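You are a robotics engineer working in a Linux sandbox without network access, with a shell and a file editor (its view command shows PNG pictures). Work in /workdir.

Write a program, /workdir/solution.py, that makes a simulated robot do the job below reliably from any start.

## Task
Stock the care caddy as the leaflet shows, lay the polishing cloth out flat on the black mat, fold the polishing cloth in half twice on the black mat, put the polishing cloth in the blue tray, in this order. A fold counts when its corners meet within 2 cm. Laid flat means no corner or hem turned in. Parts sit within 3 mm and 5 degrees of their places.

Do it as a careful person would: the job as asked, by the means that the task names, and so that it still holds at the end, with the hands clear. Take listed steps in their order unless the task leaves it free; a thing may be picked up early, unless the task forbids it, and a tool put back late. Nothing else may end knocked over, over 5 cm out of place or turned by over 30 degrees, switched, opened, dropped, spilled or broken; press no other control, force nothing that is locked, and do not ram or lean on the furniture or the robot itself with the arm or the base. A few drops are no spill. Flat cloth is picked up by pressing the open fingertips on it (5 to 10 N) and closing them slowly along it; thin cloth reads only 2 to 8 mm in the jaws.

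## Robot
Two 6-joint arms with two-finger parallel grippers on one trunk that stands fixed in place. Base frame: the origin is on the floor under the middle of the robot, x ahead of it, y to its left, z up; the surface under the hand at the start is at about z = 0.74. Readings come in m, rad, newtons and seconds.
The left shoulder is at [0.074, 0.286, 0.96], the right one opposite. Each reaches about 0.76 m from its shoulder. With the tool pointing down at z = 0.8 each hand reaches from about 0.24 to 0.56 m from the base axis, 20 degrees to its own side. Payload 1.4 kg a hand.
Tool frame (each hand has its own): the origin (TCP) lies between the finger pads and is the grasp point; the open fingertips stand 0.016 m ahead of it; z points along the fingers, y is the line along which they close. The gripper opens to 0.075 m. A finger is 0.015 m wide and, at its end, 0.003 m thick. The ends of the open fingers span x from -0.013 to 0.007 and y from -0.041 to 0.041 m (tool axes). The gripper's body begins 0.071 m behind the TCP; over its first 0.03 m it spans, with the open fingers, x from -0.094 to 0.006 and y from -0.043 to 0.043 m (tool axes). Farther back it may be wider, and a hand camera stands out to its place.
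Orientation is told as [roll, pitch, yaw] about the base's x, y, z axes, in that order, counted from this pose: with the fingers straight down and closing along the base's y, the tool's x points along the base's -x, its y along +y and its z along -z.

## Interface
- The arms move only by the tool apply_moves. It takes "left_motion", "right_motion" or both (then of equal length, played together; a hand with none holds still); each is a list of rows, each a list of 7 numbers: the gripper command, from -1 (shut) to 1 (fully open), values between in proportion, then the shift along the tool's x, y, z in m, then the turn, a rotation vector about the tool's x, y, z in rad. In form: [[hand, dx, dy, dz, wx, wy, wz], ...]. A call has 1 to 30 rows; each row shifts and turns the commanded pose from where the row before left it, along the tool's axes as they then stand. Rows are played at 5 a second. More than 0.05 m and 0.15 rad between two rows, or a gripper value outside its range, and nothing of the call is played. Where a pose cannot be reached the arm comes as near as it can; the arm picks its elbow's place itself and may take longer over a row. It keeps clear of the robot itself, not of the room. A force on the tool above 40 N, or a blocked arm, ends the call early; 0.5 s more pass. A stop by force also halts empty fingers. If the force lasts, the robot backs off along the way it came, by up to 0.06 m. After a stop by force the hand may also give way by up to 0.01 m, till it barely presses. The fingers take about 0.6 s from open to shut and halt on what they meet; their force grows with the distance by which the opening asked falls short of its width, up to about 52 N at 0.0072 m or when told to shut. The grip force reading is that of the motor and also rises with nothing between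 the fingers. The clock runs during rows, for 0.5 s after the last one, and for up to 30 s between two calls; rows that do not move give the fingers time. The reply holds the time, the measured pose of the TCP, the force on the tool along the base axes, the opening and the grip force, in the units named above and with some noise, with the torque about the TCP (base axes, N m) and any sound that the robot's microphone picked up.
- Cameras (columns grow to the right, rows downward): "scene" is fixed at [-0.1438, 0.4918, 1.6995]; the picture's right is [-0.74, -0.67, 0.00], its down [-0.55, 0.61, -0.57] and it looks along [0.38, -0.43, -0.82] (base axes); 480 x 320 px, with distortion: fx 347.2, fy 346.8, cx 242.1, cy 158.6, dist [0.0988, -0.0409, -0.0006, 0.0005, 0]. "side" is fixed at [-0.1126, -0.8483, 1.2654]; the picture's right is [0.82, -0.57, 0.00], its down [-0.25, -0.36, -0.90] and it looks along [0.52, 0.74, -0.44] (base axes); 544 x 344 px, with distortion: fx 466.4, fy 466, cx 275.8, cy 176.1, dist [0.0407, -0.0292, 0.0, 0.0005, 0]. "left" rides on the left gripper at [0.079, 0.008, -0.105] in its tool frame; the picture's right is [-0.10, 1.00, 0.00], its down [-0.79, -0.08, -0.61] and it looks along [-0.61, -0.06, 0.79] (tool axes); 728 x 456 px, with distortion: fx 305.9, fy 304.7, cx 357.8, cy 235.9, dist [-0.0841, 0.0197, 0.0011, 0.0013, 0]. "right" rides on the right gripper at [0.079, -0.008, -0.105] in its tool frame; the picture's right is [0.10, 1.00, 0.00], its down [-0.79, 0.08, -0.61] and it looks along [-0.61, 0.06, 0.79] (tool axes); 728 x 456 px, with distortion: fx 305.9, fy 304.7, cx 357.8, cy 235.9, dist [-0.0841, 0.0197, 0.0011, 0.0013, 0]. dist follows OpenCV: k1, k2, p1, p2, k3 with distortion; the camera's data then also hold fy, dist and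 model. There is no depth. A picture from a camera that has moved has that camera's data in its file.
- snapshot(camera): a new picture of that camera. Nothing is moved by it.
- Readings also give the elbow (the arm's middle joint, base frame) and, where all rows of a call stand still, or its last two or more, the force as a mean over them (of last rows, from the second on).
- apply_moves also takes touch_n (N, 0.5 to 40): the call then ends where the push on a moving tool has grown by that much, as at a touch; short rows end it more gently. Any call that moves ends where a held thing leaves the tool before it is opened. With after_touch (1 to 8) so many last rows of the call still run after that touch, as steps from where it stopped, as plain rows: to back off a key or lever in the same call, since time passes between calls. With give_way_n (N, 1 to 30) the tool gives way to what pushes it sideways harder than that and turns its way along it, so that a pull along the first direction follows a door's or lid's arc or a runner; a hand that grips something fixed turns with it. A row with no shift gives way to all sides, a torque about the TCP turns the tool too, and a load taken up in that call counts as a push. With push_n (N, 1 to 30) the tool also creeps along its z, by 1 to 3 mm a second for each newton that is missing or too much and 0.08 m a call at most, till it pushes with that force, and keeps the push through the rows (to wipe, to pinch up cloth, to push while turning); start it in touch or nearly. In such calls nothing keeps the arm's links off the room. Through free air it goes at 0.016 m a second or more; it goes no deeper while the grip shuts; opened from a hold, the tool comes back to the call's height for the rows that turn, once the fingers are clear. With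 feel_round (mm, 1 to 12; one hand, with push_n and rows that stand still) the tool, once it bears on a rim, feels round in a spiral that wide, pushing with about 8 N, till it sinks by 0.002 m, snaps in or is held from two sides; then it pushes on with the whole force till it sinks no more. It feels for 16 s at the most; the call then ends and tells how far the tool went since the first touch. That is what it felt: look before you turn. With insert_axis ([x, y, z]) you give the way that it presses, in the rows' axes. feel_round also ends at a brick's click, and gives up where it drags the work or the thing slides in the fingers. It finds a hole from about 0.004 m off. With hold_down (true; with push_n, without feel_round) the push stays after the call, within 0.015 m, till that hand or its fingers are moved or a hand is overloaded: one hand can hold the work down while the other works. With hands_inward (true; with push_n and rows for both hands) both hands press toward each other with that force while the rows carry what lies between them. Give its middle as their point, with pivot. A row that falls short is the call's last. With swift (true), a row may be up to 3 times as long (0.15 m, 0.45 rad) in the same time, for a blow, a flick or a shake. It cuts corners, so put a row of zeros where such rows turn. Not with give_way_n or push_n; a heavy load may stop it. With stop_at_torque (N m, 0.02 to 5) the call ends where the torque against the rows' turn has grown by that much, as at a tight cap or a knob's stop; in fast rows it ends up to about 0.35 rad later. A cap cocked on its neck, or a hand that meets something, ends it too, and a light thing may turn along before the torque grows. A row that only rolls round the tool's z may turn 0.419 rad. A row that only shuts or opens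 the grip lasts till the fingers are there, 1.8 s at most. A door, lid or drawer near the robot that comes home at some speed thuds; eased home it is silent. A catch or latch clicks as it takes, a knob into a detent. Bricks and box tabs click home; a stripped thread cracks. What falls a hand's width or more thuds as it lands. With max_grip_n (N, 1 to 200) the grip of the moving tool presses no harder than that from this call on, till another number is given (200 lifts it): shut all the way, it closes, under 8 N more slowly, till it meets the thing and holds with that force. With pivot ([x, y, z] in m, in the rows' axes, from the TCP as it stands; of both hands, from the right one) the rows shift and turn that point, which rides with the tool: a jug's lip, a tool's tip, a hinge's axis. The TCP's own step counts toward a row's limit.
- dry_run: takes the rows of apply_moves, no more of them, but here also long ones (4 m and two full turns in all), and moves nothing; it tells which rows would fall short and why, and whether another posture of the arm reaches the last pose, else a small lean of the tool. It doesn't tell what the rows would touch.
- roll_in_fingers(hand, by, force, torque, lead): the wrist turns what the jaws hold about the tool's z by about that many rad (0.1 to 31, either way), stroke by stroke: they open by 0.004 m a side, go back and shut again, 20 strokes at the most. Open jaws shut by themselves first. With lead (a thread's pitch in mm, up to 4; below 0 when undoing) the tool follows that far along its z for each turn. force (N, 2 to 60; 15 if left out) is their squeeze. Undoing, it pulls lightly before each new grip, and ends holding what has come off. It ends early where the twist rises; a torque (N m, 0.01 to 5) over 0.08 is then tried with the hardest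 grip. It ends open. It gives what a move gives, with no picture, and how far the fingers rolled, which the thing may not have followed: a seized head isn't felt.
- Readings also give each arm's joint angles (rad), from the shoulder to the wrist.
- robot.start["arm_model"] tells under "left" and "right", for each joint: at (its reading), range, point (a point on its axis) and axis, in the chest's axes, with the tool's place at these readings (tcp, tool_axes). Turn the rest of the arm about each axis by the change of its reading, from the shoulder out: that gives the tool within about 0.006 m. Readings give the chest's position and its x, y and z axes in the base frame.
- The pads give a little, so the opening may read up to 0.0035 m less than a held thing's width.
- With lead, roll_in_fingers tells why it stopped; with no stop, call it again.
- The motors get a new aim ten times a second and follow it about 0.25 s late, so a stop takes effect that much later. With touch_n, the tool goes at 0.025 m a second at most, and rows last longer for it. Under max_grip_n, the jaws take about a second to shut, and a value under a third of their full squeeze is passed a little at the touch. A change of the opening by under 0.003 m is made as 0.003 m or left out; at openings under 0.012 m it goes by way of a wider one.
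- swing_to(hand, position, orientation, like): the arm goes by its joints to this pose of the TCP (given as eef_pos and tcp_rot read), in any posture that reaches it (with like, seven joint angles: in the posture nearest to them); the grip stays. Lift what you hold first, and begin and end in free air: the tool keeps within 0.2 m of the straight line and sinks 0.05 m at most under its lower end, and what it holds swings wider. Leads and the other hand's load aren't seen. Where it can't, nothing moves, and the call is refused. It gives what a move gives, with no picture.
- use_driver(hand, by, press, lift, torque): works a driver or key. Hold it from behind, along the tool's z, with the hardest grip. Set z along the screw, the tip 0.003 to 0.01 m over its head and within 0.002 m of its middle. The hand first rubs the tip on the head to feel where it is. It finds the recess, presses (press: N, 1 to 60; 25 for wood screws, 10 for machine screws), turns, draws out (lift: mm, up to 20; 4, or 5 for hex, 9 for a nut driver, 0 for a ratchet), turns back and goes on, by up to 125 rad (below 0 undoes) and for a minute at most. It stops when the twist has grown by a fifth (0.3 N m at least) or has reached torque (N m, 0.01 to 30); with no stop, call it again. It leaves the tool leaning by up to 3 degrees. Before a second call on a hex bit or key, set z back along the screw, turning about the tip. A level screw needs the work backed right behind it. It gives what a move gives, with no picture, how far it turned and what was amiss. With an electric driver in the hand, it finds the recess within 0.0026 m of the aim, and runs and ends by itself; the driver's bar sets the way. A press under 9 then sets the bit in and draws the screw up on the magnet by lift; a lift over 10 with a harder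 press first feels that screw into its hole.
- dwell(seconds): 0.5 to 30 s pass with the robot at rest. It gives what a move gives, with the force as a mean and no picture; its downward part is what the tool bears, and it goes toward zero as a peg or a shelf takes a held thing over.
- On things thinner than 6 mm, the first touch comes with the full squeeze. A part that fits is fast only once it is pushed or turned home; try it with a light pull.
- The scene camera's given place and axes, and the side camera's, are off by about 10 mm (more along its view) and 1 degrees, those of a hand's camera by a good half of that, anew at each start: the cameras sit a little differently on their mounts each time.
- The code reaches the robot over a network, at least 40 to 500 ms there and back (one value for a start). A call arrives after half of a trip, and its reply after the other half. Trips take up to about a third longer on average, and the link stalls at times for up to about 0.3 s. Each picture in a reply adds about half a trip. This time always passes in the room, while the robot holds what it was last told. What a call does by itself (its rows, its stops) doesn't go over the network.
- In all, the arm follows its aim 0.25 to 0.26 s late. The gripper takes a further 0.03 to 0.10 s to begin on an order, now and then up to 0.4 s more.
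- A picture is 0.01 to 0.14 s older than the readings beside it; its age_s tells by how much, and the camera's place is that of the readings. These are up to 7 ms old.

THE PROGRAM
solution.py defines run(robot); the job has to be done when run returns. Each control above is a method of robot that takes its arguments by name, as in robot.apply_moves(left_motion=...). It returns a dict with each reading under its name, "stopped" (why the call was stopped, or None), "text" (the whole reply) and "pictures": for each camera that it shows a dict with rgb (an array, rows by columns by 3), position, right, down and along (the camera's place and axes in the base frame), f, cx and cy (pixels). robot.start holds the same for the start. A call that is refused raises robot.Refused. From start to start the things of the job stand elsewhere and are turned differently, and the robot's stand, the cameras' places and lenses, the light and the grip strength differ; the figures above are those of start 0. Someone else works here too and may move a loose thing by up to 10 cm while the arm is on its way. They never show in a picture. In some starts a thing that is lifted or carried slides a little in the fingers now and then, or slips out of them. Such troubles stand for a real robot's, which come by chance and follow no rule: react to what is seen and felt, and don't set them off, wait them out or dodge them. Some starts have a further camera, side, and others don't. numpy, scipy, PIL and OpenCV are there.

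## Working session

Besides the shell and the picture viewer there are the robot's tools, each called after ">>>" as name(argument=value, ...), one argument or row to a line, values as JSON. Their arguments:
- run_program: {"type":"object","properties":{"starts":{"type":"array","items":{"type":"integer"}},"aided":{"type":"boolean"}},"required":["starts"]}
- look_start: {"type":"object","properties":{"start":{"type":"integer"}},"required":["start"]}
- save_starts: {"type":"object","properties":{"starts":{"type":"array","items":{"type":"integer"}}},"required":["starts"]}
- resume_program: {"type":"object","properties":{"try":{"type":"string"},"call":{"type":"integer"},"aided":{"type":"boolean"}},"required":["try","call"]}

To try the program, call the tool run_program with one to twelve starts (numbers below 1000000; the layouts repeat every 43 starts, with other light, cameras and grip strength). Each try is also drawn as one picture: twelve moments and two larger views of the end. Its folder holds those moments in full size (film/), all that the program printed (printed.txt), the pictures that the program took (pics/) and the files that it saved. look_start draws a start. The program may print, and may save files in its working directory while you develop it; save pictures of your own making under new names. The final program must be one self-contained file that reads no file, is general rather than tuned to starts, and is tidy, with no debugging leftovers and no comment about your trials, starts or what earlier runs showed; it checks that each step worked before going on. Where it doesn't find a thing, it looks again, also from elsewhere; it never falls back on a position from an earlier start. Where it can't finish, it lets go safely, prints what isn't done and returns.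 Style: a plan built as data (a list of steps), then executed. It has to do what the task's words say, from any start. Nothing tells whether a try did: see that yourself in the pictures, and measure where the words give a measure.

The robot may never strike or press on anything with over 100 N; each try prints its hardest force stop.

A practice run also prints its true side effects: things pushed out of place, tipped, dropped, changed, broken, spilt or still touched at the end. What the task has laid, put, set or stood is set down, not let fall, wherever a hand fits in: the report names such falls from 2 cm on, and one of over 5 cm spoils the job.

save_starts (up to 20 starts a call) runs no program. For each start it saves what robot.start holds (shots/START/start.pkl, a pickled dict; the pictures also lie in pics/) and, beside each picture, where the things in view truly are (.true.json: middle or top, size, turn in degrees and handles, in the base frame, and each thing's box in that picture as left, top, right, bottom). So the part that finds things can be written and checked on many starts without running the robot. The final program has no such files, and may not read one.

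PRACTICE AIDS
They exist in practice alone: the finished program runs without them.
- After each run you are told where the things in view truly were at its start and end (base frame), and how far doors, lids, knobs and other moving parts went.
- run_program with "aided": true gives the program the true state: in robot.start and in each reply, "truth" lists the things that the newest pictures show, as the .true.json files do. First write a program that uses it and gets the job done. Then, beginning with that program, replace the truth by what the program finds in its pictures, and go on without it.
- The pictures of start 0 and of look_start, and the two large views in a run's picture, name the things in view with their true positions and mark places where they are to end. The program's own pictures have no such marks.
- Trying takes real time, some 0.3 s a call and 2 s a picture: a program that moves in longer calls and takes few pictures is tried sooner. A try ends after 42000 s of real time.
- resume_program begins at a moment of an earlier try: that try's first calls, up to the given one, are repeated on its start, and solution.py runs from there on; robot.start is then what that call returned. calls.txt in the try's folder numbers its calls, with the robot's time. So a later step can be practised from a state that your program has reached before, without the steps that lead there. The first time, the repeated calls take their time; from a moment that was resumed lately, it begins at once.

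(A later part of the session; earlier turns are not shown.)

View /workdir/view/a.png

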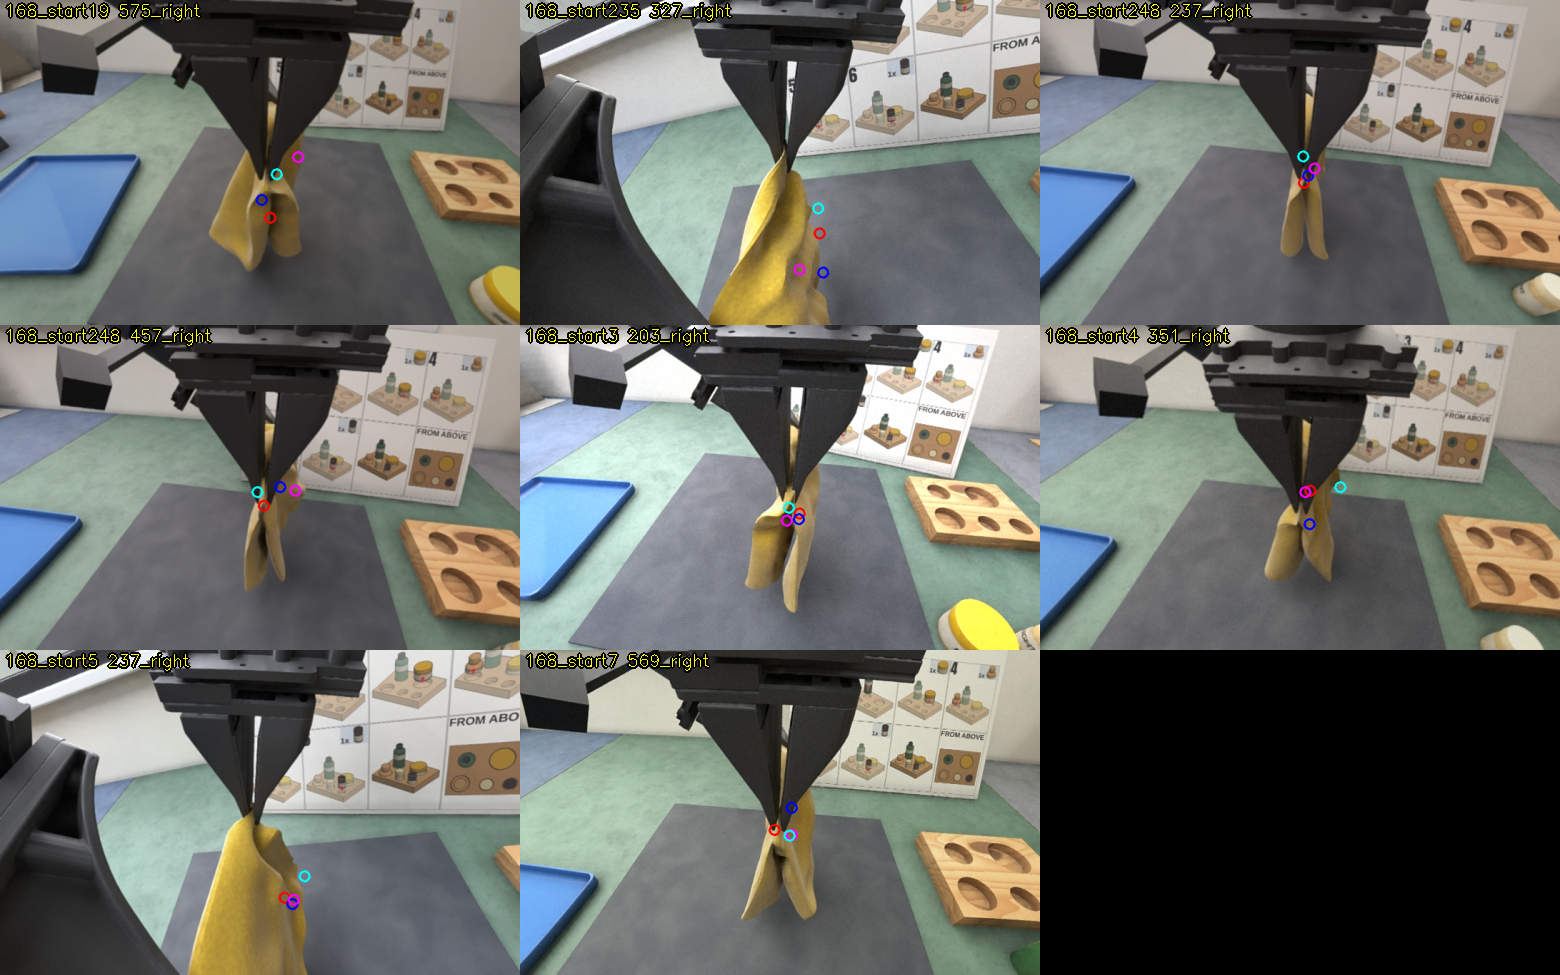

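```bash
cd /workdir; ls; wc -l src/*; cat dev/resume.txt; cat dev/x_w.py
```

```text
__pycache__
bak_src_052
bak_src_054
bak_src_055
bak_src_063
bak_src_103
bak_src_117
bak_src_134
bak_src_143
bak_src_149
bak_src_158
bak_src_160
bak_src_162
bak_src_164
dev
pics
py
runs
shots
solution.py
src
src_old
start0
view
   170 src/a_base.py
   187 src/b_motion.py
   202 src/c_view.py
   213 src/d_landmarks.py
   106 src/e_calibration.py
    87 src/e_room.py
   242 src/f_cell.py
   143 src/g_cloth_sight.py
   266 src/h_cloth_hands.py
   153 src/i_part_sight.py
   434 src/j_stocking.py
   275 src/k_spreading.py
   305 src/l_folding.py
    78 src/m_plan.py
  2861 total
067 055_start10 83 look();f1(h,45,6,-6,False,LEVEL=0);look('F')
068 055_start10 83 look();f1(h,33,6,-6)
069 055_start10 83 look();f1(h,53,6,-6)
070 055_start10 83 look();f1(h,68,6,-6)
071 055_start10 102 look('F');f2(h);look('G')
072 055_start10 102 look('F');f2(h,s1=40,pre=False,W2=60,F2=7);look('G')
073 055_start9 158 look('F');f2(h);look('G')
074 055_start31 168 look('F');f2(h);look('G')
075 055_start10 102 look('F');f3(h)
076 055_start9 158 look('F');f3(h)
077 055_start31 168 look('F');f3(h)
078 055_start10 102 look('F');f4(h)
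079 055_start31 168 look('F');f4(h,drag=45)
080 055_start10 102 look('F');f5(h)
081 055_start31 168 look('F');f5(h,drag=40,e=7)
082 055_start10 102 look('F');f5(h,stops=(112,76))
083 055_start10 102 look('F');f6(h);look('G')
084 055_start31 168 look('F');f6(h,drag=30,e=7);look('G')
085 055_start9 158 look('F');f6(h);look('G')
086 055_start10 102 look('F');f7(h,ROLL(100));look('G')
087 055_start31 168 look('F');f7(h,ROLL(100));look('G')
088 055_start31 168 look('F');f8(h);look('G')
089 055_start9 158 look('F');f8(h);look('G')
090 055_start31 168 look('F');f8(h);look('G')
091 055_start9 158 look('F');f8(h);look('G')
092 055_start31 168 look('F');f9(h,e=3);look('G')
093 055_start9 158 look('F');f9(h,e=4);look('G')
094 055_start9 158 look('F');f10(h,e=4);look('G')
095 055_start10 102 look('F');f10(h,e=4);look('G')
096 055_start31 168 look('F');e1(h,[(0,10,60,12),(-85,18,60,12),(85,7,45,2)]);look('F')
097 055_start10 102 look('F');e1(h,[(0,18,50,10),(-85,7,60,2),(85,7,45,14)]);look('F')
098 055_start31 168 look('F');f11(h,e=4);look('G')
099 055_start9 158 look('F');f11(h,e=4);look('G')
100 055_start10 102 look('F');f11(h,e=4,W1=36);look('G')
101 055_start31 168 look('F');e2(h,[(0,10,55,14,25),(-85,10,55,14,25),(85,15,55,14,25)]);look('F')
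102 055_start10 102 look('F');e2(h,[(0,10,55,16,-25),(-85,10,55,16,-25),(85,10,55,16,25)]);look('F')
103 055_start9 158 look('F');e2(h,[(0,10,55,18,25),(-85,10,55,18,-25),(85,10,55,18,0)]);look('F')
104 055_start31 148 look();upto(10);plan[9].__dict__.update(tries=1,fall_back=None);plan[8].__dict__.update(fall_back=None);8
105 104_start31 171 look('G');h.fold_again();look('G')
106 055_start9 141 look();upto(10);plan[9].__dict__.update(tries=1,fall_back=None);plan[8].__dict__.update(fall_back=None);8
107 055_start10 83 look();upto(10);plan[9].__dict__.update(tries=1,fall_back=None);plan[8].__dict__.update(fall_back=None);8
108 055_start10 83 look();g1(h,55,(0.41,-0.075));look('F');g2(h);look('G')
109 055_start9 141 look();g1(h,55,(0.39,-0.075));look('F');g2(h);look('G')
110 107_start10 106 look('F');s1(h);look('G')
111 107_start10 106 look('F');s1(h,1);look('G')
112 104_start31 171 look('F');s1(h,-1,yn=45);look('G')
113 107_start10 106 look('F');s2(h,1);look('G')
114 104_start31 171 look('F');s2(h,-1);look('G')
115 107_start10 106 look('F');s3(h,1,lays=(P1,P2,P3));look('G')
116 104_start31 171 look('F');s3(h,-1,lays=(P1,P2,P3));look('G')
117 104_start31 171 look('F');iron(h);look('F');s3(h,-1,lays=(P2,));look('G')
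118 cloth
119 118_start4 258 look('F');p1(h);look('G')
120 118_start4 258 look('F');p1(h,W=70,W2=30);look('G')
121 118_start4 258 look('F');p1(h,W=55,W2=16);look('G')
122 118_start4 258 look('F');p1(h,W=70,W2=30);look('G')
123 118_start4 258 look('F');p1(h,-1,W=74,W2=30,inset=8,roll=63,depth=15);look('G')
124 118_start4 258 look('F');p1(h,W=70,W2=30,aside=-16);look('G')
125 118_start4 258 look('F');p1(h,W=70,W2=30,aside=-5,high=0.6,lead=35);look('G')
126 118_start4 258 look('F');p1(h,W=70,W2=30,twist=35,lead=25);look('G')
127 118_start4 258 look('F');p2(h);look('G')
128 118_start4 258 look('F');p2(h,W=48,edge=4,aside=8,high=0.8,zs=10);look('G')
129 118_start4 258 look('F');p3(h);look('F');p3(h,roll=24,Wi=52,depth=8);look('F')
130 118_start5 123 look();place(h);look();f1(h);look('F')
131 118_start5 123 look();r1(h);look('F')
132 118_start5 123 look();hump1(h,'left',2,3,45,0);hump1(h,'right',1,0,60,0);hump1(h,'left',3,0,55,14);hump1(h,'right',0,3,70,22);look('F')
133 118_start5 123 look();edge1(h,3,32);edge1(h,0,25);edge1(h,2,19);edge1(h,1,13);look('F')
134 118_start5 123 look();m1(h,32,stops=(2,3,4,5,6,7,8,9));look('F')
135 118_start5 123 look();knob(STOPS=[4,5,6,7]);h.fold_once();look('F');h.fold_again();look('G');h.put_away();look('T')
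136 135_start5 155 look('F');h.fold_again();look('G');h.put_away();look('T')
137 135_start5 155 look('F');knob(BESIDE=0.045,SHRINK=0.002);h.fold_again();look('G')
138 135_start5 155 look('F');knob(BESIDE=0.048,SHRINK=0.004,KEEP=0.5);h.fold_again();look('G')
139 135_start5 155 look('F');knob(BESIDE=0.048,SHRINK=0.008,KEEP=1.0,HUMP_TO=0.024,DEEP=0.023,CLEAR=0.002,SHORT=0.028);h.fold_again();look('G')
140 135_start5 155 look('F');rockhump(h,'left');rockhump(h,'right',F=18.0)
141 135_start5 155 look('F');arch2(h);look('G')
142 135_start5 155 look('F');lift2(h);look('G')
143 135_start5 155 look('F');lift2(h);look('G')
144 135_start5 155 look('F');h.fold_again();look('G');h.put_away();look('T')
145 135_start5 155 look('F');h.fold_again();look('G');h.put_away();look('T')
146 135_start5 155 look('F');h.fold_again();look('G');h.put_away();look('T')
147 146_start5 175 again(h);look('G');h.put_away();look('T')
148 146_start5 175 again(h);look('G');h.put_away();look('T')
149 146_start5 175 again(h);look('G')
150 cloth
151 cloth
152 118_start5 123 look();knob(SPARE=0.005);h.fold_once();look('F');far1(h);look('F');far1(h,dy=50);look('F');far1(h,dy=-40,out=-3,W=40);look('F')
153 118_start5 123 look();knob(WATCH=False);h.fold_once();knob(WATCH=True);look('F');sweep(h);nearp(h);checkpoint(c,h);lay2(h,stops=(3,6));look('G')
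154 153_start5 146 look('F');sweep(h,ll=35);nearp(h);checkpoint(c,h);lay2(h,stops=(3,6));look('G')
155 153_start5 146 look('F');sweep(h,ll=32);nearp(h);checkpoint(c,h);lay2(h,stops=(3,6));look('G')
156 118_start5 123 look();f1r(h);look('F');farp(h);strip(h);checkpoint(c,h);lay2(h,stops=(3,),rolls=(0,0),end=0.14);look('G')
157 153_start5 146 look('F');ruck(h);onruck(h);lay1(h,roll=0.4);look('G')
158 153_start5 146 look('F');farstrip(h);nearp(h,ry=0,rl=22,inset=10);checkpoint(c,h);lay2(h,stops=(3,),rolls=(0,0.2),end=0.14);look('G')
159 118_start5 123 look();knob(WATCH=False);h.fold_once();knob(WATCH=True);look('F');h.fold_again();look('G')
160 153_start5 146 look('F');h.fold_again();look('G')
161 153_start5 146 look('F');h.fold_again();look('G');h.put_away();look('T')
162 cloth
163 153_start5 146 look('F');h.fold_again();look('G')
165 153_start5 146 look('F');series(h,1,2);series(h,2,1)
166 153_start5 146 look('F');knob(FORCED=0);h.fold_again();look('G')
167 153_start5 146 look('F');knob(FORCED=0);h.fold_again();look('G')
168 cloth
class Late(BaseException): pass
LIMIT, WATCH, FORCED = 5400, ['hems', 'far', 'lay3'], 3
START = int(os.getcwd().split('start')[-1]); _rng = np.random.default_rng(START)
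def clock():
    if time.time() - _STATE['t0'] > LIMIT: raise Late()
_begin = begin
def begin(step):
    if not step.name.endswith('again'): clock()
    _begin(step); _STATE['tries'] = 0
def _loose_flat(self):
    q = self.quad
    return (self.seen.area > 0.078 and self.on_mat() and q.missing.max() < 0.02 and q.sides.min() > 0.272 and q.dent < 0.01 and abs(q.yaw) < 0.25 and apart(q.middle, self.best_place()) < 0.05)
Folding.is_flat = _loose_flat; Folding.FAR_TRIES = 7
if START % 2: Folding.HEM_WIDTH, Folding.HEM_INSET, Folding.HEM_LEAN = 0.05, 0.011, 0.08
def layers():
    k = corners(); o = np.argsort(k[:, 1]); pairs = [(a, b) for a in sorted(o[:2]) for b in o[2:] if (a - b) % 2]
    return np.array(sorted(pairs, key=lambda p: k[list(p), 2].sum()))
def begin_try(h):
    n = _STATE['tries'] = _STATE.get('tries', 0) + 1; _STATE['forced'] = n <= FORCED and time.time() - _STATE['t0'] < LIMIT - 500
    v = [float(_rng.choice(x)) for x in ((0.044, 0.052, 0.06), (0.01, 0.014, 0.02), (7, 11, 16), (0, 4, 12))] if _STATE['forced'] else (0.052, 0.014, 11.0, 4)
    Folding.FAR_WIDTH, Folding.FAR_INSET, Folding.FAR_FORCE, Folding.FAR_LEAN = v
def pressed(h, sides):
    tag('x pressed'); c = h.cell
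    inside = h.edge_beyond(sides[0], level(h.quad.yaw)) if h.quad.box.min() < 0.2 else [c.look(s) for s in sides] and 0
    _STATE['before'] = corners(), {s: c.pose(s) for s in sides}, {s: h.hands[s].force[2] for s in sides}, inside; tag('do')
_stage = stage
def stage(h, sides, name):
    if name != 'hems': return _stage(h, sides, name)
    c = h.cell; tag('x shut'); [c.look(s) for s in sides]; tag('do'); k1, p1, f, _ = _STATE['before']; k2 = corners(); ahead = level(h.quad.yaw)
    for s in sides:
        o = np.argsort(-h.hands[s].sign * k1[:, 1])[:2]; o = o[np.argsort(k1[o, 0])]; slid = (c.pose(s) - p1[s])[:3, 3]
        say('HEM', s[0], f"W {h.HEM_WIDTH*1000:.0f} F {f[s]:.1f} w {h.hands[s].width*1000:.1f} in {I(((k2 - k1)[o] - slid) @ ahead * [1, -1])} tails {I((k2[o] - c.tips(s)) @ ahead)} slid {I(slid[:2])} tilt {p1[s][2,1]*1000:.0f}")
def _both(h, side, ahead):
    c, left = h.cell, np.cross(UP, ahead); k1, p1, f, inside = _STATE['before']; p1 = p1[side]; tag('x shut'); c.look(side); tag('do')
    k2, p2, w = corners(), c.pose(side), h.hands[side].width; ids = layers(); slid = (p2 - p1)[:3, 3]
    came = ((k2 - k1 - slid) @ left)[ids] * [1, -1]; good = w > 0.0026 and np.ptp(came) < 0.0125 and came.mean() > 0.3 * h.FAR_WIDTH
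    say('TRY', _STATE['tries'], side[0], f"lean {math.degrees(math.acos(-p1[2, 2])):.0f} W {h.FAR_WIDTH*1000:.0f} in {inside*1000:.0f} F {f[side]:.0f} tilt {p1[2,1]*1000:.0f},{p2[2,1]*1000:.0f} slid {I(slid[:2])} | w {w*1000:.1f} came {I(came)} {'ok' if good else 'BAD'} |",
        'spans', I((k1[ids[:, 1]] - k1[ids[:, 0]]) @ left), 'off', I((k1[ids[1]] - k1[ids[0]]).mean(0)[:2]), 'tails', I(((k2 - tips_of(p2)) @ left)[ids]))
    return good and not _STATE['forced']
Folding.has_both_hems = _both
_run2 = _run
def _run(robot):
    try: _run2(robot)
    except Late: say('LATE')
LIMIT = 4300
if START in (217, 219, 241): _WORDS = []
_after = after
def after(step):
    _after(step); h = _STATE['cloth']; c = h.cell; t = _STATE['label']
    if kind(step) not in ('F', 'G') or h.seen.area > 0.05: return
    q = h.quad; tag('close ' + t)
    for side, i in ([('right', 1), ('left', 2)] if h.seen.area > 0.032 else [('right', 1)]):
        for back, yaw in ((0.05, 0.0), (0.07, -h.hands[side].sign * 1.3)):
            try: c.look_at(side, q.corners[i], back, 0.06, yaw)
            except Exception: say('close', short_trace())
        if side == 'right' and h.seen.area > 0.032: c.travel({side: c.home(side)})
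_quartered = Folding.is_quartered
Folding.is_quartered = lambda h: _quartered(h) and time.time() - _STATE['t0'] > LIMIT - 1300
```

```bash
cd /workdir; cat src/l_folding.py src/m_plan.py
```

```text
def rolled(axes, toward, roll):
    """These axes, tipped so that the fingers point that way by this angle, or by each of several."""
    return rot(np.multiply.outer(roll, np.cross(toward, UP))) @ axes


class Folding(Spreading):
    """Folding the flat cloth twice, and putting it away."""

    # The way of the fingers as they lay the doubled cloth down, as (distance before the end, height, roll).
    LAYING = [(0.215, 0.18, 0.35), (0.215, 0.14, 0.7), (0.13, 0.11, 0.7), (0.07, 0.07, 0.6), (0.03, 0.032, 0.5), (0.0, 0.012, 0.4)]
    HEMS, HEM_WIDTH, HEM_INSET = {"left": [2, 3], "right": [0, 1]}, 0.038, 0.017
    HEEL, ASIDE = FINGER_TIP[0], 0.96
    FAR_WIDTH, FAR_INSET, FAR_FORCE, FAR_LEAN, FAR_TRIES = 0.052, 0.014, 11.0, 4, 4
    FOLD_INSET, BELOW, HEM_LEAN = 0.011, 0.004, 0.15
    EDGE_ROLL, JAWS = 1.05, 0.045

    def is_halved(self):
        quad = self.quad
        return self.on_mat() and quad.fill > 0.94 and quad.dent < 0.008 and 0.13 < quad.box.min() < 0.156 and 0.275 < quad.size[1] < 0.3

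    def is_bundle(self):
        """Whether the cloth has about the shape that two folds give it."""
        return 0.015 < self.seen.area < 0.024 and self.quad.fill > 0.78 and self.quad.box.max() < 0.18

    def is_quartered(self):
        return self.is_bundle() and self.on_mat() and self.seen.area > 0.0208 and self.quad.fill > 0.925 and self.quad.dent < 0.009 and self.quad.box.max() < 0.159

    def in_tray_axes(self, points):
        return apply(inverse(level_frame(self.cell.tray.place)), points)[..., :2]

    def is_over_tray(self):
        return self.is_bundle() and np.abs(self.in_tray_axes(self.seen.middle)).max() < 0.07

    def is_in_tray(self):
        return self.is_bundle() and np.abs(self.in_tray_axes(self.seen.outline)).max() < Tray.half[0] + 0.003

    def edge_middle(self, side, near, inward):
        """The middle of the cloth's edge near a point, from a close picture."""
        cloth, across = self.close_up(side, near + 0.04 * inward, 0.2), np.cross(UP, inward)
        offsets = cloth.outline[cloth.free] - near
        depth, aside = offsets @ inward, offsets @ across
        edge = (np.abs(aside) < 0.045) & (np.abs(depth) < 0.045)
        start = np.median(depth[edge]) if edge.sum() > 10 else np.nan
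        ends = [(np.abs(depth - start - 0.05) < 0.028) & (sign * aside > 0.03) for sign in (-1, 1)]
        if min(end.sum() for end in ends) < 15:
            raise Hindered("the cloth is not where it was seen")
        right, left = [np.polyfit(depth[end] - start, aside[end], 1)[1] for end in ends]
        return at_height(near + start * inward + (left + right) / 2 * across, MAT_Z)

    def let_slip(self, sides, way, wipe=0.038):
        """Opens the fingers a little, and draws them off the cloth's edge so that they lay it flat."""
        self.cell.set_grips(dict.fromkeys(sides, grip_for(0.018)), 3)
        self.cell.shift(dict.fromkeys(sides, wipe * way), speed=0.06)
        self.lift_off(sides)

    def hem_tracks(self, side, hem):
        """Tracks on which a hand lifts the cloth by the middle of a side hem, and lays it down square to the robot."""
        cell, quad, sign = self.cell, self.quad, self.hands[side].sign
        inward = level(quad.yaw - sign * math.pi / 2)
        point = at_height(hem + self.HEM_INSET * inward, MAT_Z)
        end = np.array([max(self.middle[0] - 0.135, 0.325), self.best_place()[1] + sign * (apart(point, quad.middle) + 0.005), MAT_Z])
        stations = [(point + rise * UP, quad.yaw, 0.0) for rise in (0.07, 0.13, 0.18)]
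        stations += [(end + [back, 0, rise], 0.0, roll) for back, rise, roll in self.LAYING]
        tracks = []
        for askew, lean in itertools.product((0.0, 0.2, 0.4), (self.HEM_LEAN, 0.27, 0.0)):
            turn = -sign * (math.pi / 2 - askew)
            first = with_tips_at(point, tool_axes(quad.yaw + turn, lean))
            if cell.room_at(side, first, self.HEM_WIDTH) > 0.002:
                poses = [cell.leaning(side, spot, rolled(tool_axes(yaw + turn, lean), level(0.0), roll), width=0.01) for spot, yaw, roll in stations]
                if not any(pose is None for pose in poses):
                    tracks.append(Track(side, Grasp(point, inward), 3 * askew + abs(lean - self.HEM_LEAN), [first] + poses))
        return tracks

    def pinch_hems(self, tracks):
        """Each hand pinches its hem in the middle; one that misses tries again."""
        self.hover({track.side: track.poses[0] for track in tracks}, self.HEM_WIDTH, 0.11)
        for _ in range(3):
            poses = {}
            for track in tracks:
                middle = self.edge_middle(track.side, track.grasp.point, track.grasp.inward)
                poses[track.side] = with_tips_at(middle + self.HEM_INSET * track.grasp.inward, track.poses[0][:3, :3])
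            self.press(poses, self.FORCE)
            pressed(self, list(poses))
            self.gather(poses, self.HEM_WIDTH)
            stage(self, list(poses), 'hems')
            held = self.take_up(poses, 0.022)
            tracks = [track for track in tracks if track.side not in held]
            if not tracks:
                return
            self.cell.move({track.side: self.cell.above(track.side, track.poses[0], 0.09) for track in tracks},
                           {track.side: grip_for(self.HEM_WIDTH) for track in tracks}, rest=2)
        raise Hindered("the cloth did not come up in the fingers")

    def fold_once(self):
        """Both hands lift the cloth by the middles of its side hems, and lay it down with the fold toward the robot."""
        team = self.pick(self.teams({side: self.hem_tracks(side, self.quad.corners[self.HEMS[side]].mean(axis=0)) for side in SIDES}, 8))
        self.pinch_hems(team)
        spare = (apart(*[self.cell.tips(side) for side in SIDES]) - apart(*[track.grasp.point for track in team])) / 2
        stage(self, SIDES, 'pinched')
        self.carry({track.side: [shifted(pose, -spare * track.grasp.inward) for pose in track.poses[1:]] for track in team})
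        stage(self, SIDES, 'lay9')
        self.let_slip(SIDES, level(math.pi))

    def tilted(self, points, inward, roll, leans=(0.17, 0.35, 0.0, 0.52, -0.17), width=0.02):
        """The left hand's axes, rolled toward inward by as nearly this much as it can, with which it can be at all these points."""
        changes, leans = np.radians(np.arange(-45, 61, 5)), np.array(leans)
        axes = np.array([rolled(tool_axes(heading(inward) + math.pi / 2, lean), inward, roll + changes) for lean in leans])
        fitting = np.all([self.cell.room_at("left", with_tips_at(point, axes), width) > 0.003 for point in np.atleast_2d(points)], axis=0)
        if not fitting.any():
            raise Hindered("the hands cannot get at the cloth there")
        costs = np.abs(changes) + 0.6 * np.abs(leans - leans[0])[:, None]
        return axes[fitting][np.argmin(costs[fitting])]

    def sight_corner(self, side, i):
        """A corner of the cloth, as this hand's camera shows it from where it is."""
        near = self.quad.corners[i]
        corner = self.close_up(side, near, 0.12).corner(near, self.quad.inwards[i], 0.033)
        if corner is None:
            raise Hindered("the cloth is not where it was seen")
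        return at_height(corner, MAT_Z)

    @staticmethod
    def astride(edge, axes, width):
        """The pose with these axes whose lower fingertip is at this point."""
        return with_tips_at(edge - (width / 2 + 0.003) * axes[:, 1], axes)

    def edge_beyond(self, side, ahead):
        """How far the cloth's far edge lies beyond the fingers' heels, as they stand on it or next to it."""
        heel = apply(self.cell.pose(side), self.HEEL)
        cloth = Footprint([self.cell.look(side)], heel, 0.07, heel[2], step=0.0005)
        depth, aside = (cloth.outline[cloth.free] - heel).dot(np.column_stack([ahead, np.cross(UP, ahead)])).T
        near = (np.abs(aside) < 0.05) & (np.abs(depth - 0.01) < 0.035)
        if near.sum() < 30:
            raise Hindered("the cloth is not where it was seen")
        return np.percentile(depth[near], 30)

    def stand_on_edge(self, side, pose, ahead):
        """Sets the fingers down lightly, again and again till their heels stand just inside the edge and in line with the pose."""
        cell, left, aim = self.cell, np.cross(UP, ahead), pose
        for _ in range(4):
            cell.move({side: [raised(aim, 0.022), raised(aim, -0.005)]}, speed=0.1, rest=1)
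            heel = apply(cell.pose(side), self.HEEL)
            tag('edge')
            deep, aside = self.edge_beyond(side, ahead) - self.FAR_INSET, (heel - apply(pose, self.HEEL)) @ left
            tag('do')
            say('   stand deep', I(deep * 10), 'aside', I(aside * 10), 'z', I(10 * (heel[2] - MAT_Z)), 'F', self.hands[side].force.round(1))
            if self.hands[side].force[2] < 2 and heel[2] > MAT_Z + 0.0042:
                aim = raised(aim, -0.004)
            elif abs(deep) < 0.004 and abs(aside) < 0.003:
                break
            else:
                aim = shifted(aim, 0.6 * (deep * ahead - aside * left))

    def far_pose(self, side, edge, ahead):
        """The least leaning pose whose fingers stand on the far hems at this point of the edge, or None if it is out of reach."""
        heel, beyond = edge - (self.FAR_INSET + 0.002) * ahead, 0.012 * (level(self.cell.radial(side, edge)) + UP)
        poses = [frame(axes, heel - axes @ self.HEEL) for axes in tool_axes(heading(ahead), np.radians(np.arange(self.FAR_LEAN, 43, 2)))]
        return next((pose for pose in poses if self.cell.room_at(side, shifted(pose, beyond), self.FAR_WIDTH) > 0.002), None)

    def far_middle(self, view, far, ahead):
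        """The middle of the halved cloth's far edge, as a picture shows it."""
        cloth, left = self.footprint([view], far - 0.04 * ahead, 0.2), np.cross(UP, ahead)
        beyond, aside = (cloth.outline[cloth.free] - far).dot(np.column_stack([ahead, left])).T
        edge = (np.abs(aside) < 0.035) & (np.abs(beyond) < 0.045)
        start = np.median(beyond[edge]) if edge.sum() > 10 else np.nan
        ends = [(np.abs(start - beyond - 0.045) < 0.025) & (sign * aside > 0.06) for sign in (-1, 1)]
        if min(end.sum() for end in ends) < 15:
            raise Hindered("the cloth is not where it was seen")
        return far + start * ahead + np.mean([np.median(aside[end]) for end in ends]) * left

    def has_both_hems(self, side, ahead):
        return self.hands[side].width > 0.0026

    def pinch_far_hems(self, side, far, ahead):
        """Pinches both layers' hems by their middle; a pinch that did not gather them evenly is undone and made anew."""
        cell = self.cell
        for _ in range(self.FAR_TRIES):
            begin_try(self)
            cell.move({side: cell.above(side, with_tips_at(far - 0.02 * ahead, tool_axes(heading(ahead), 0.2)), 0.095)}, {side: grip_for(self.FAR_WIDTH)}, rest=1)
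            tag('st hover')
            view = self.view_of_mat(side)
            tag('do')
            far = self.far_middle(view, far, ahead)
            pose = self.far_pose(side, far, ahead)
            if pose is None:
                raise Hindered("the hands cannot get at the cloth there")
            pose = pose @ view.mount @ inverse(view.pose) @ view.tool
            self.stand_on_edge(side, pose, ahead)
            self.bear({side: pose}, self.FAR_FORCE)
            pressed(self, [side])
            self.gather([side], self.FAR_WIDTH)
            here = {side: frame(pose[:3, :3], cell.pose(side)[:3, 3])}
            if self.has_both_hems(side, ahead) and self.take_up(here, 0.016):
                stage(self, [side], 'far')
                return
            self.ungather([side], self.FAR_WIDTH)
            cell.move({side: raised(here[side], 0.02)}, speed=0.12)
        raise Hindered("the cloth's hems did not come up evenly in the fingers")

    def pinch_fold(self, side, near, ahead):
        """Pinches the fold by its middle, and leaves a little more to the half that will lie below."""
        cell, left, axes = self.cell, np.cross(UP, ahead), tool_axes(heading(ahead), 0.22)
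        for _ in range(3):
            cell.move({side: with_tips_at(near + 0.065 * UP, axes)}, {side: grip_for(self.WIDTH)}, rest=1)
            tag('st near')
            cloth = self.close_up(side, near + 0.06 * ahead, 0.2)
            tag('do')
            ends = [self.tip_in(cloth, near + 0.03 * ahead + sign * 0.135 * left, sign * left - ahead, 0.07) for sign in (-1, 1)]
            middle = np.mean(ends, axis=0)
            depth, aside = (cloth.outline[cloth.free] - middle).dot(np.column_stack([ahead, left])).T
            edge = np.min(depth[np.abs(aside) < 0.04], initial=0.0)
            edge = np.median(depth[(np.abs(np.abs(aside) - 0.025) < 0.012) & (depth < edge + 0.03)])
            say('   near', I(middle - near), 'edge', I(edge), 'ends', I(apart(*ends)), I(ends[1] - ends[0]), 'hand', I(cell.tips(other_side(side)) - middle))
            point = at_height(middle + (edge + self.FOLD_INSET) * ahead + self.hands[side].sign * self.BELOW * left, MAT_Z)
            if self.pinch({side: with_tips_at(point, axes)}, self.WIDTH, self.FORCE, 0.018):
                return
        raise Hindered("the cloth did not come up in the fingers")

    def fold_again(self):
        """Both hands lift the halved cloth by the middles of its long edges, and lay it down with the new fold toward the tray."""
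        cell, yaw = self.cell, self.quad.yaw
        far, near = [at_height(self.quad.corners[ends].mean(axis=0), MAT_Z) for ends in ([1, 2], [0, 3])]
        first, second = SIDES if far[1] > -0.005 else SIDES[::-1]
        ahead, outward = level(yaw), level(yaw + self.hands[first].sign * math.pi / 2)
        cell.travel({first: cell.stance(first, far - 0.03 * ahead + 0.1 * UP, yaw), second: cell.stance(second, near + [0.03, 0, 0.16] - 0.18 * outward, yaw)},
                    {first: self.FAR_WIDTH, second: self.WIDTH})
        self.pinch_far_hems(first, far, ahead)
        cell.move({first: with_tips_at(at_height(cell.tips(first), MAT_Z + 0.018), rolled(tool_axes(yaw, 0.12), -outward, self.ASIDE))}, speed=0.1, rest=1)
        self.pinch_fold(second, near, ahead)
        stage(self, [second], 'pinched')
        self.lay_over(first, second)

    def lay_over(self, far_side, near_side):
        """Lifts the cloth, with the hands rolled so that the right one is upright, and lays it down toward the left."""
        cell, left = self.cell, level(math.pi / 2)
        middle, span = np.mean([cell.tips(side) for side in SIDES], axis=0), cell.tips(far_side) - cell.tips(near_side)
        end = at_height([middle[0], np.clip(0.1, self.middle[1] - 0.01, self.middle[1] + 0.125)], MAT_Z)
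        stations = [(at_height(middle, MAT_Z + rise), share) for rise, share in ((0.07, 0.0), (0.13, 0.2), (0.175, 0.7))]
        stations += [(end - min(back, 0.2) * left + rise * UP, 1.0) for back, rise, _ in self.LAYING]
        roll, ways = self.ASIDE * (far_side == "right"), {}
        for side, sign in ((far_side, 1), (near_side, -1)):
            half = sign * (apart(span, np.zeros(3)) - 0.002) / 2
            ways[side] = [cell.leaning(side, point + half * level((1 - share) * heading(span)),
                                       rolled(rot(-share * self.quad.yaw * UP) @ cell.pose(side)[:3, :3], -left, share * roll), width=0.01) for point, share in stations]
        if any(pose is None for way in ways.values() for pose in way):
            raise Hindered("the hands cannot get at the cloth there")
        self.carry({side: way[:3] for side, way in ways.items()})
        stage(self, ['right', 'left'], 'lay3')
        self.carry({side: way[3:] for side, way in ways.items()})
        stage(self, ['right', 'left'], 'lay9')
        self.let_slip(SIDES, left)

    def take_edge(self, edge, inward):
        """Slides the left hand's lower finger under the folded cloth's rounded edge, while the other comes straight down on it."""
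        cell = self.cell
        axes = self.tilted([edge + depth * inward + 0.022 * UP for depth in (-0.01, 0.025)], inward, self.EDGE_ROLL, width=self.JAWS)
        over, before = [self.astride(edge - back * inward + rise * UP, axes, self.JAWS) for back, rise in ((0.03, 0.04), (0.02, 0.0))]
        cell.travel({"left": over}, {"left": self.JAWS})
        cell.move({"left": before}, speed=0.12, rest=1)
        slant, widths = abs(axes[:, 1] @ inward), np.linspace(self.JAWS, 0, 8)
        poses = [self.astride(edge + (0.032 - slant * width) * inward - 0.002 * UP, axes, width) for width in widths]
        cell.move({"left": poses[0]}, speed=0.06, rest=1)
        cell.rig.play({"left": [(cell.arms["left"].reading_for(pose), grip_for(width)) for pose, width in zip(poses, widths)]})
        cell.set_grips({"left": -1.0})
        if not self.holds("left"):
            cell.move({"left": over}, {"left": grip_for(self.JAWS)})
            raise Hindered("the cloth's edge did not come between the fingers")

    def find_tray(self):
        view = self.cell.look_at("left", self.cell.tray.place, 0.04, 0.26)
        self.cell.tray = self.cell.find(Tray, "left", [view], ndimage.binary_dilation(view.cached(clothiness) > 0.7, iterations=4))
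        return view

    def find_in_tray(self):
        view = self.find_tray()
        self.seen = self.look_round(at_height(self.cell.tray.place, MAT_Z), [view])
        if self.seen.area < 0.006 or not self.seen.free.all():
            return self.find()
        self.quad = Quad(self.seen)

    def centre_in_tray(self):
        middle = at_height(self.cell.tray.place, MAT_Z)
        off = (self.seen.middle - middle) * [1, 1, 0]
        self.drag(["left"], self.seen.middle - 0.035 * unit(off), -off)

    def put_away(self):
        """The left hand takes the folded cloth by its second fold, and draws it over the rim into the tray."""
        cell, quad = self.cell, self.quad
        self.find_tray()
        inward, beside = level(quad.yaw - math.pi / 2), (quad.corners[3] - quad.corners[2]) / 2
        point = at_height(quad.corners[2] + beside, MAT_Z + 0.01)
        self.hover({"left": with_tips_at(point, self.tilted(point, inward, 0.0))}, 0.07, 0.09)
        fold = self.sight_corner("left", 2) + beside
        along = level(wrap(cell.tray.place[2], math.pi / 2) + math.pi / 2)
        end = at_height(cell.tray.place, MAT_Z) + 0.06 * along
        stations = [(fold + 0.02 * inward + 0.045 * UP, inward, 0.9)] + [(end - back * along + rise * UP, -along, roll) for back, rise, roll in (
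            (0.15, 0.055, 0.6), (0.05, 0.05, 0.3), (0.0, 0.03, 0.2), (0.0, 0.018, 0.2))]
        way = [with_tips_at(point, self.tilted(point, toward, roll)) for point, toward, roll in stations]
        self.take_edge(fold, inward)
        self.carry({"left": way[:2]}, 0.1)
        self.carry({"left": way[2:]}, 0.1)
        cell.set_grips({"left": grip_for(0.03)}, 3)
        self.lift_off(["left"])


def always():
    return True


@dataclasses.dataclass
class Step:
    """A step of the job. Each try does the first of its actions whose condition holds, and then looks."""

    name: str
    actions: list
    done: Callable
    tries: int
    look: Callable = always
    put_down: Callable = always
    fall_back: "Step" = None


def make_plan(cell):
    stocking, cloth = Stocking(cell), Folding(cell)
    flat = Step("lay the polishing cloth out flat on the black mat", [(always, cloth.spread)],
                cloth.is_flat, 32, cloth.find, cloth.put_down)
    return [
        Step("find the black mat, the care caddy and the blue tray", [(always, cell.survey)], lambda: cell.caddy is not None, 2),
        *[Step(f"stand the {part.name} in its hole in the care caddy", [(always, partial(stocking.stock, part))],
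               partial(stocking.has_stocked, part), 9, put_down=stocking.put_down) for part in PARTS],
        Step("find the polishing cloth", [(always, cloth.find)], lambda: cloth.quad is not None, 2),
        flat,
        Step("fold the polishing cloth in half", [(cloth.is_flat, cloth.fold_once)],
             cloth.is_halved, 2, cloth.find, cloth.put_down, flat),
        Step("fold the polishing cloth in half again", [(cloth.is_halved, cloth.fold_again)],
             cloth.is_quartered, 4, cloth.find, cloth.put_down, flat),
        Step("put the polishing cloth in the blue tray", [(cloth.is_over_tray, cloth.centre_in_tray), (cloth.is_bundle, cloth.put_away)],
             cloth.is_in_tray, 4, cloth.find_in_tray, cloth.put_down, flat),
        Step("draw the hands clear", [(always, cell.withdraw)], cell.is_withdrawn, 2),
    ]


def carry_out(step, mishaps):
    """Tries a step till it is seen to be done; true if it is."""
    for _ in range(step.tries):
        action = next((action for applies, action in step.actions if applies()), None)
        if step.done() or action is None:
            break
        begin(step)
        try:
            action()
        except mishaps as mishap:
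            print(f"{step.name}: {mishap}")
            say('MISHAP', mishap, short_trace() if not isinstance(mishap, Trouble) else '')
            step.put_down()
        tag('over')
        step.look()
        after(step)
    return step.done()


def run(robot):
    cell = Cell(robot)
    plan, mishaps = make_plan(cell), (Trouble, robot.Refused, ValueError, IndexError)
    index, fresh_starts = first_step(plan), 8
    try:
        while index < len(plan):
            step = plan[index]
            if carry_out(step, mishaps):
                index += 1
            elif step.fall_back and fresh_starts:
                index, fresh_starts = plan.index(step.fall_back), fresh_starts - 1
                say('FALL BACK')
            else:
                raise Trouble("a step could not be finished")
    except mishaps as mishap:
        print(f"Stopped, since {mishap}. Not done: " + "; ".join(step.name for step in plan[index:-1]))
        say('STOPPED', mishap, short_trace())
        with contextlib.suppress(*mishaps):
            plan[index].put_down()
            cell.withdraw()
```

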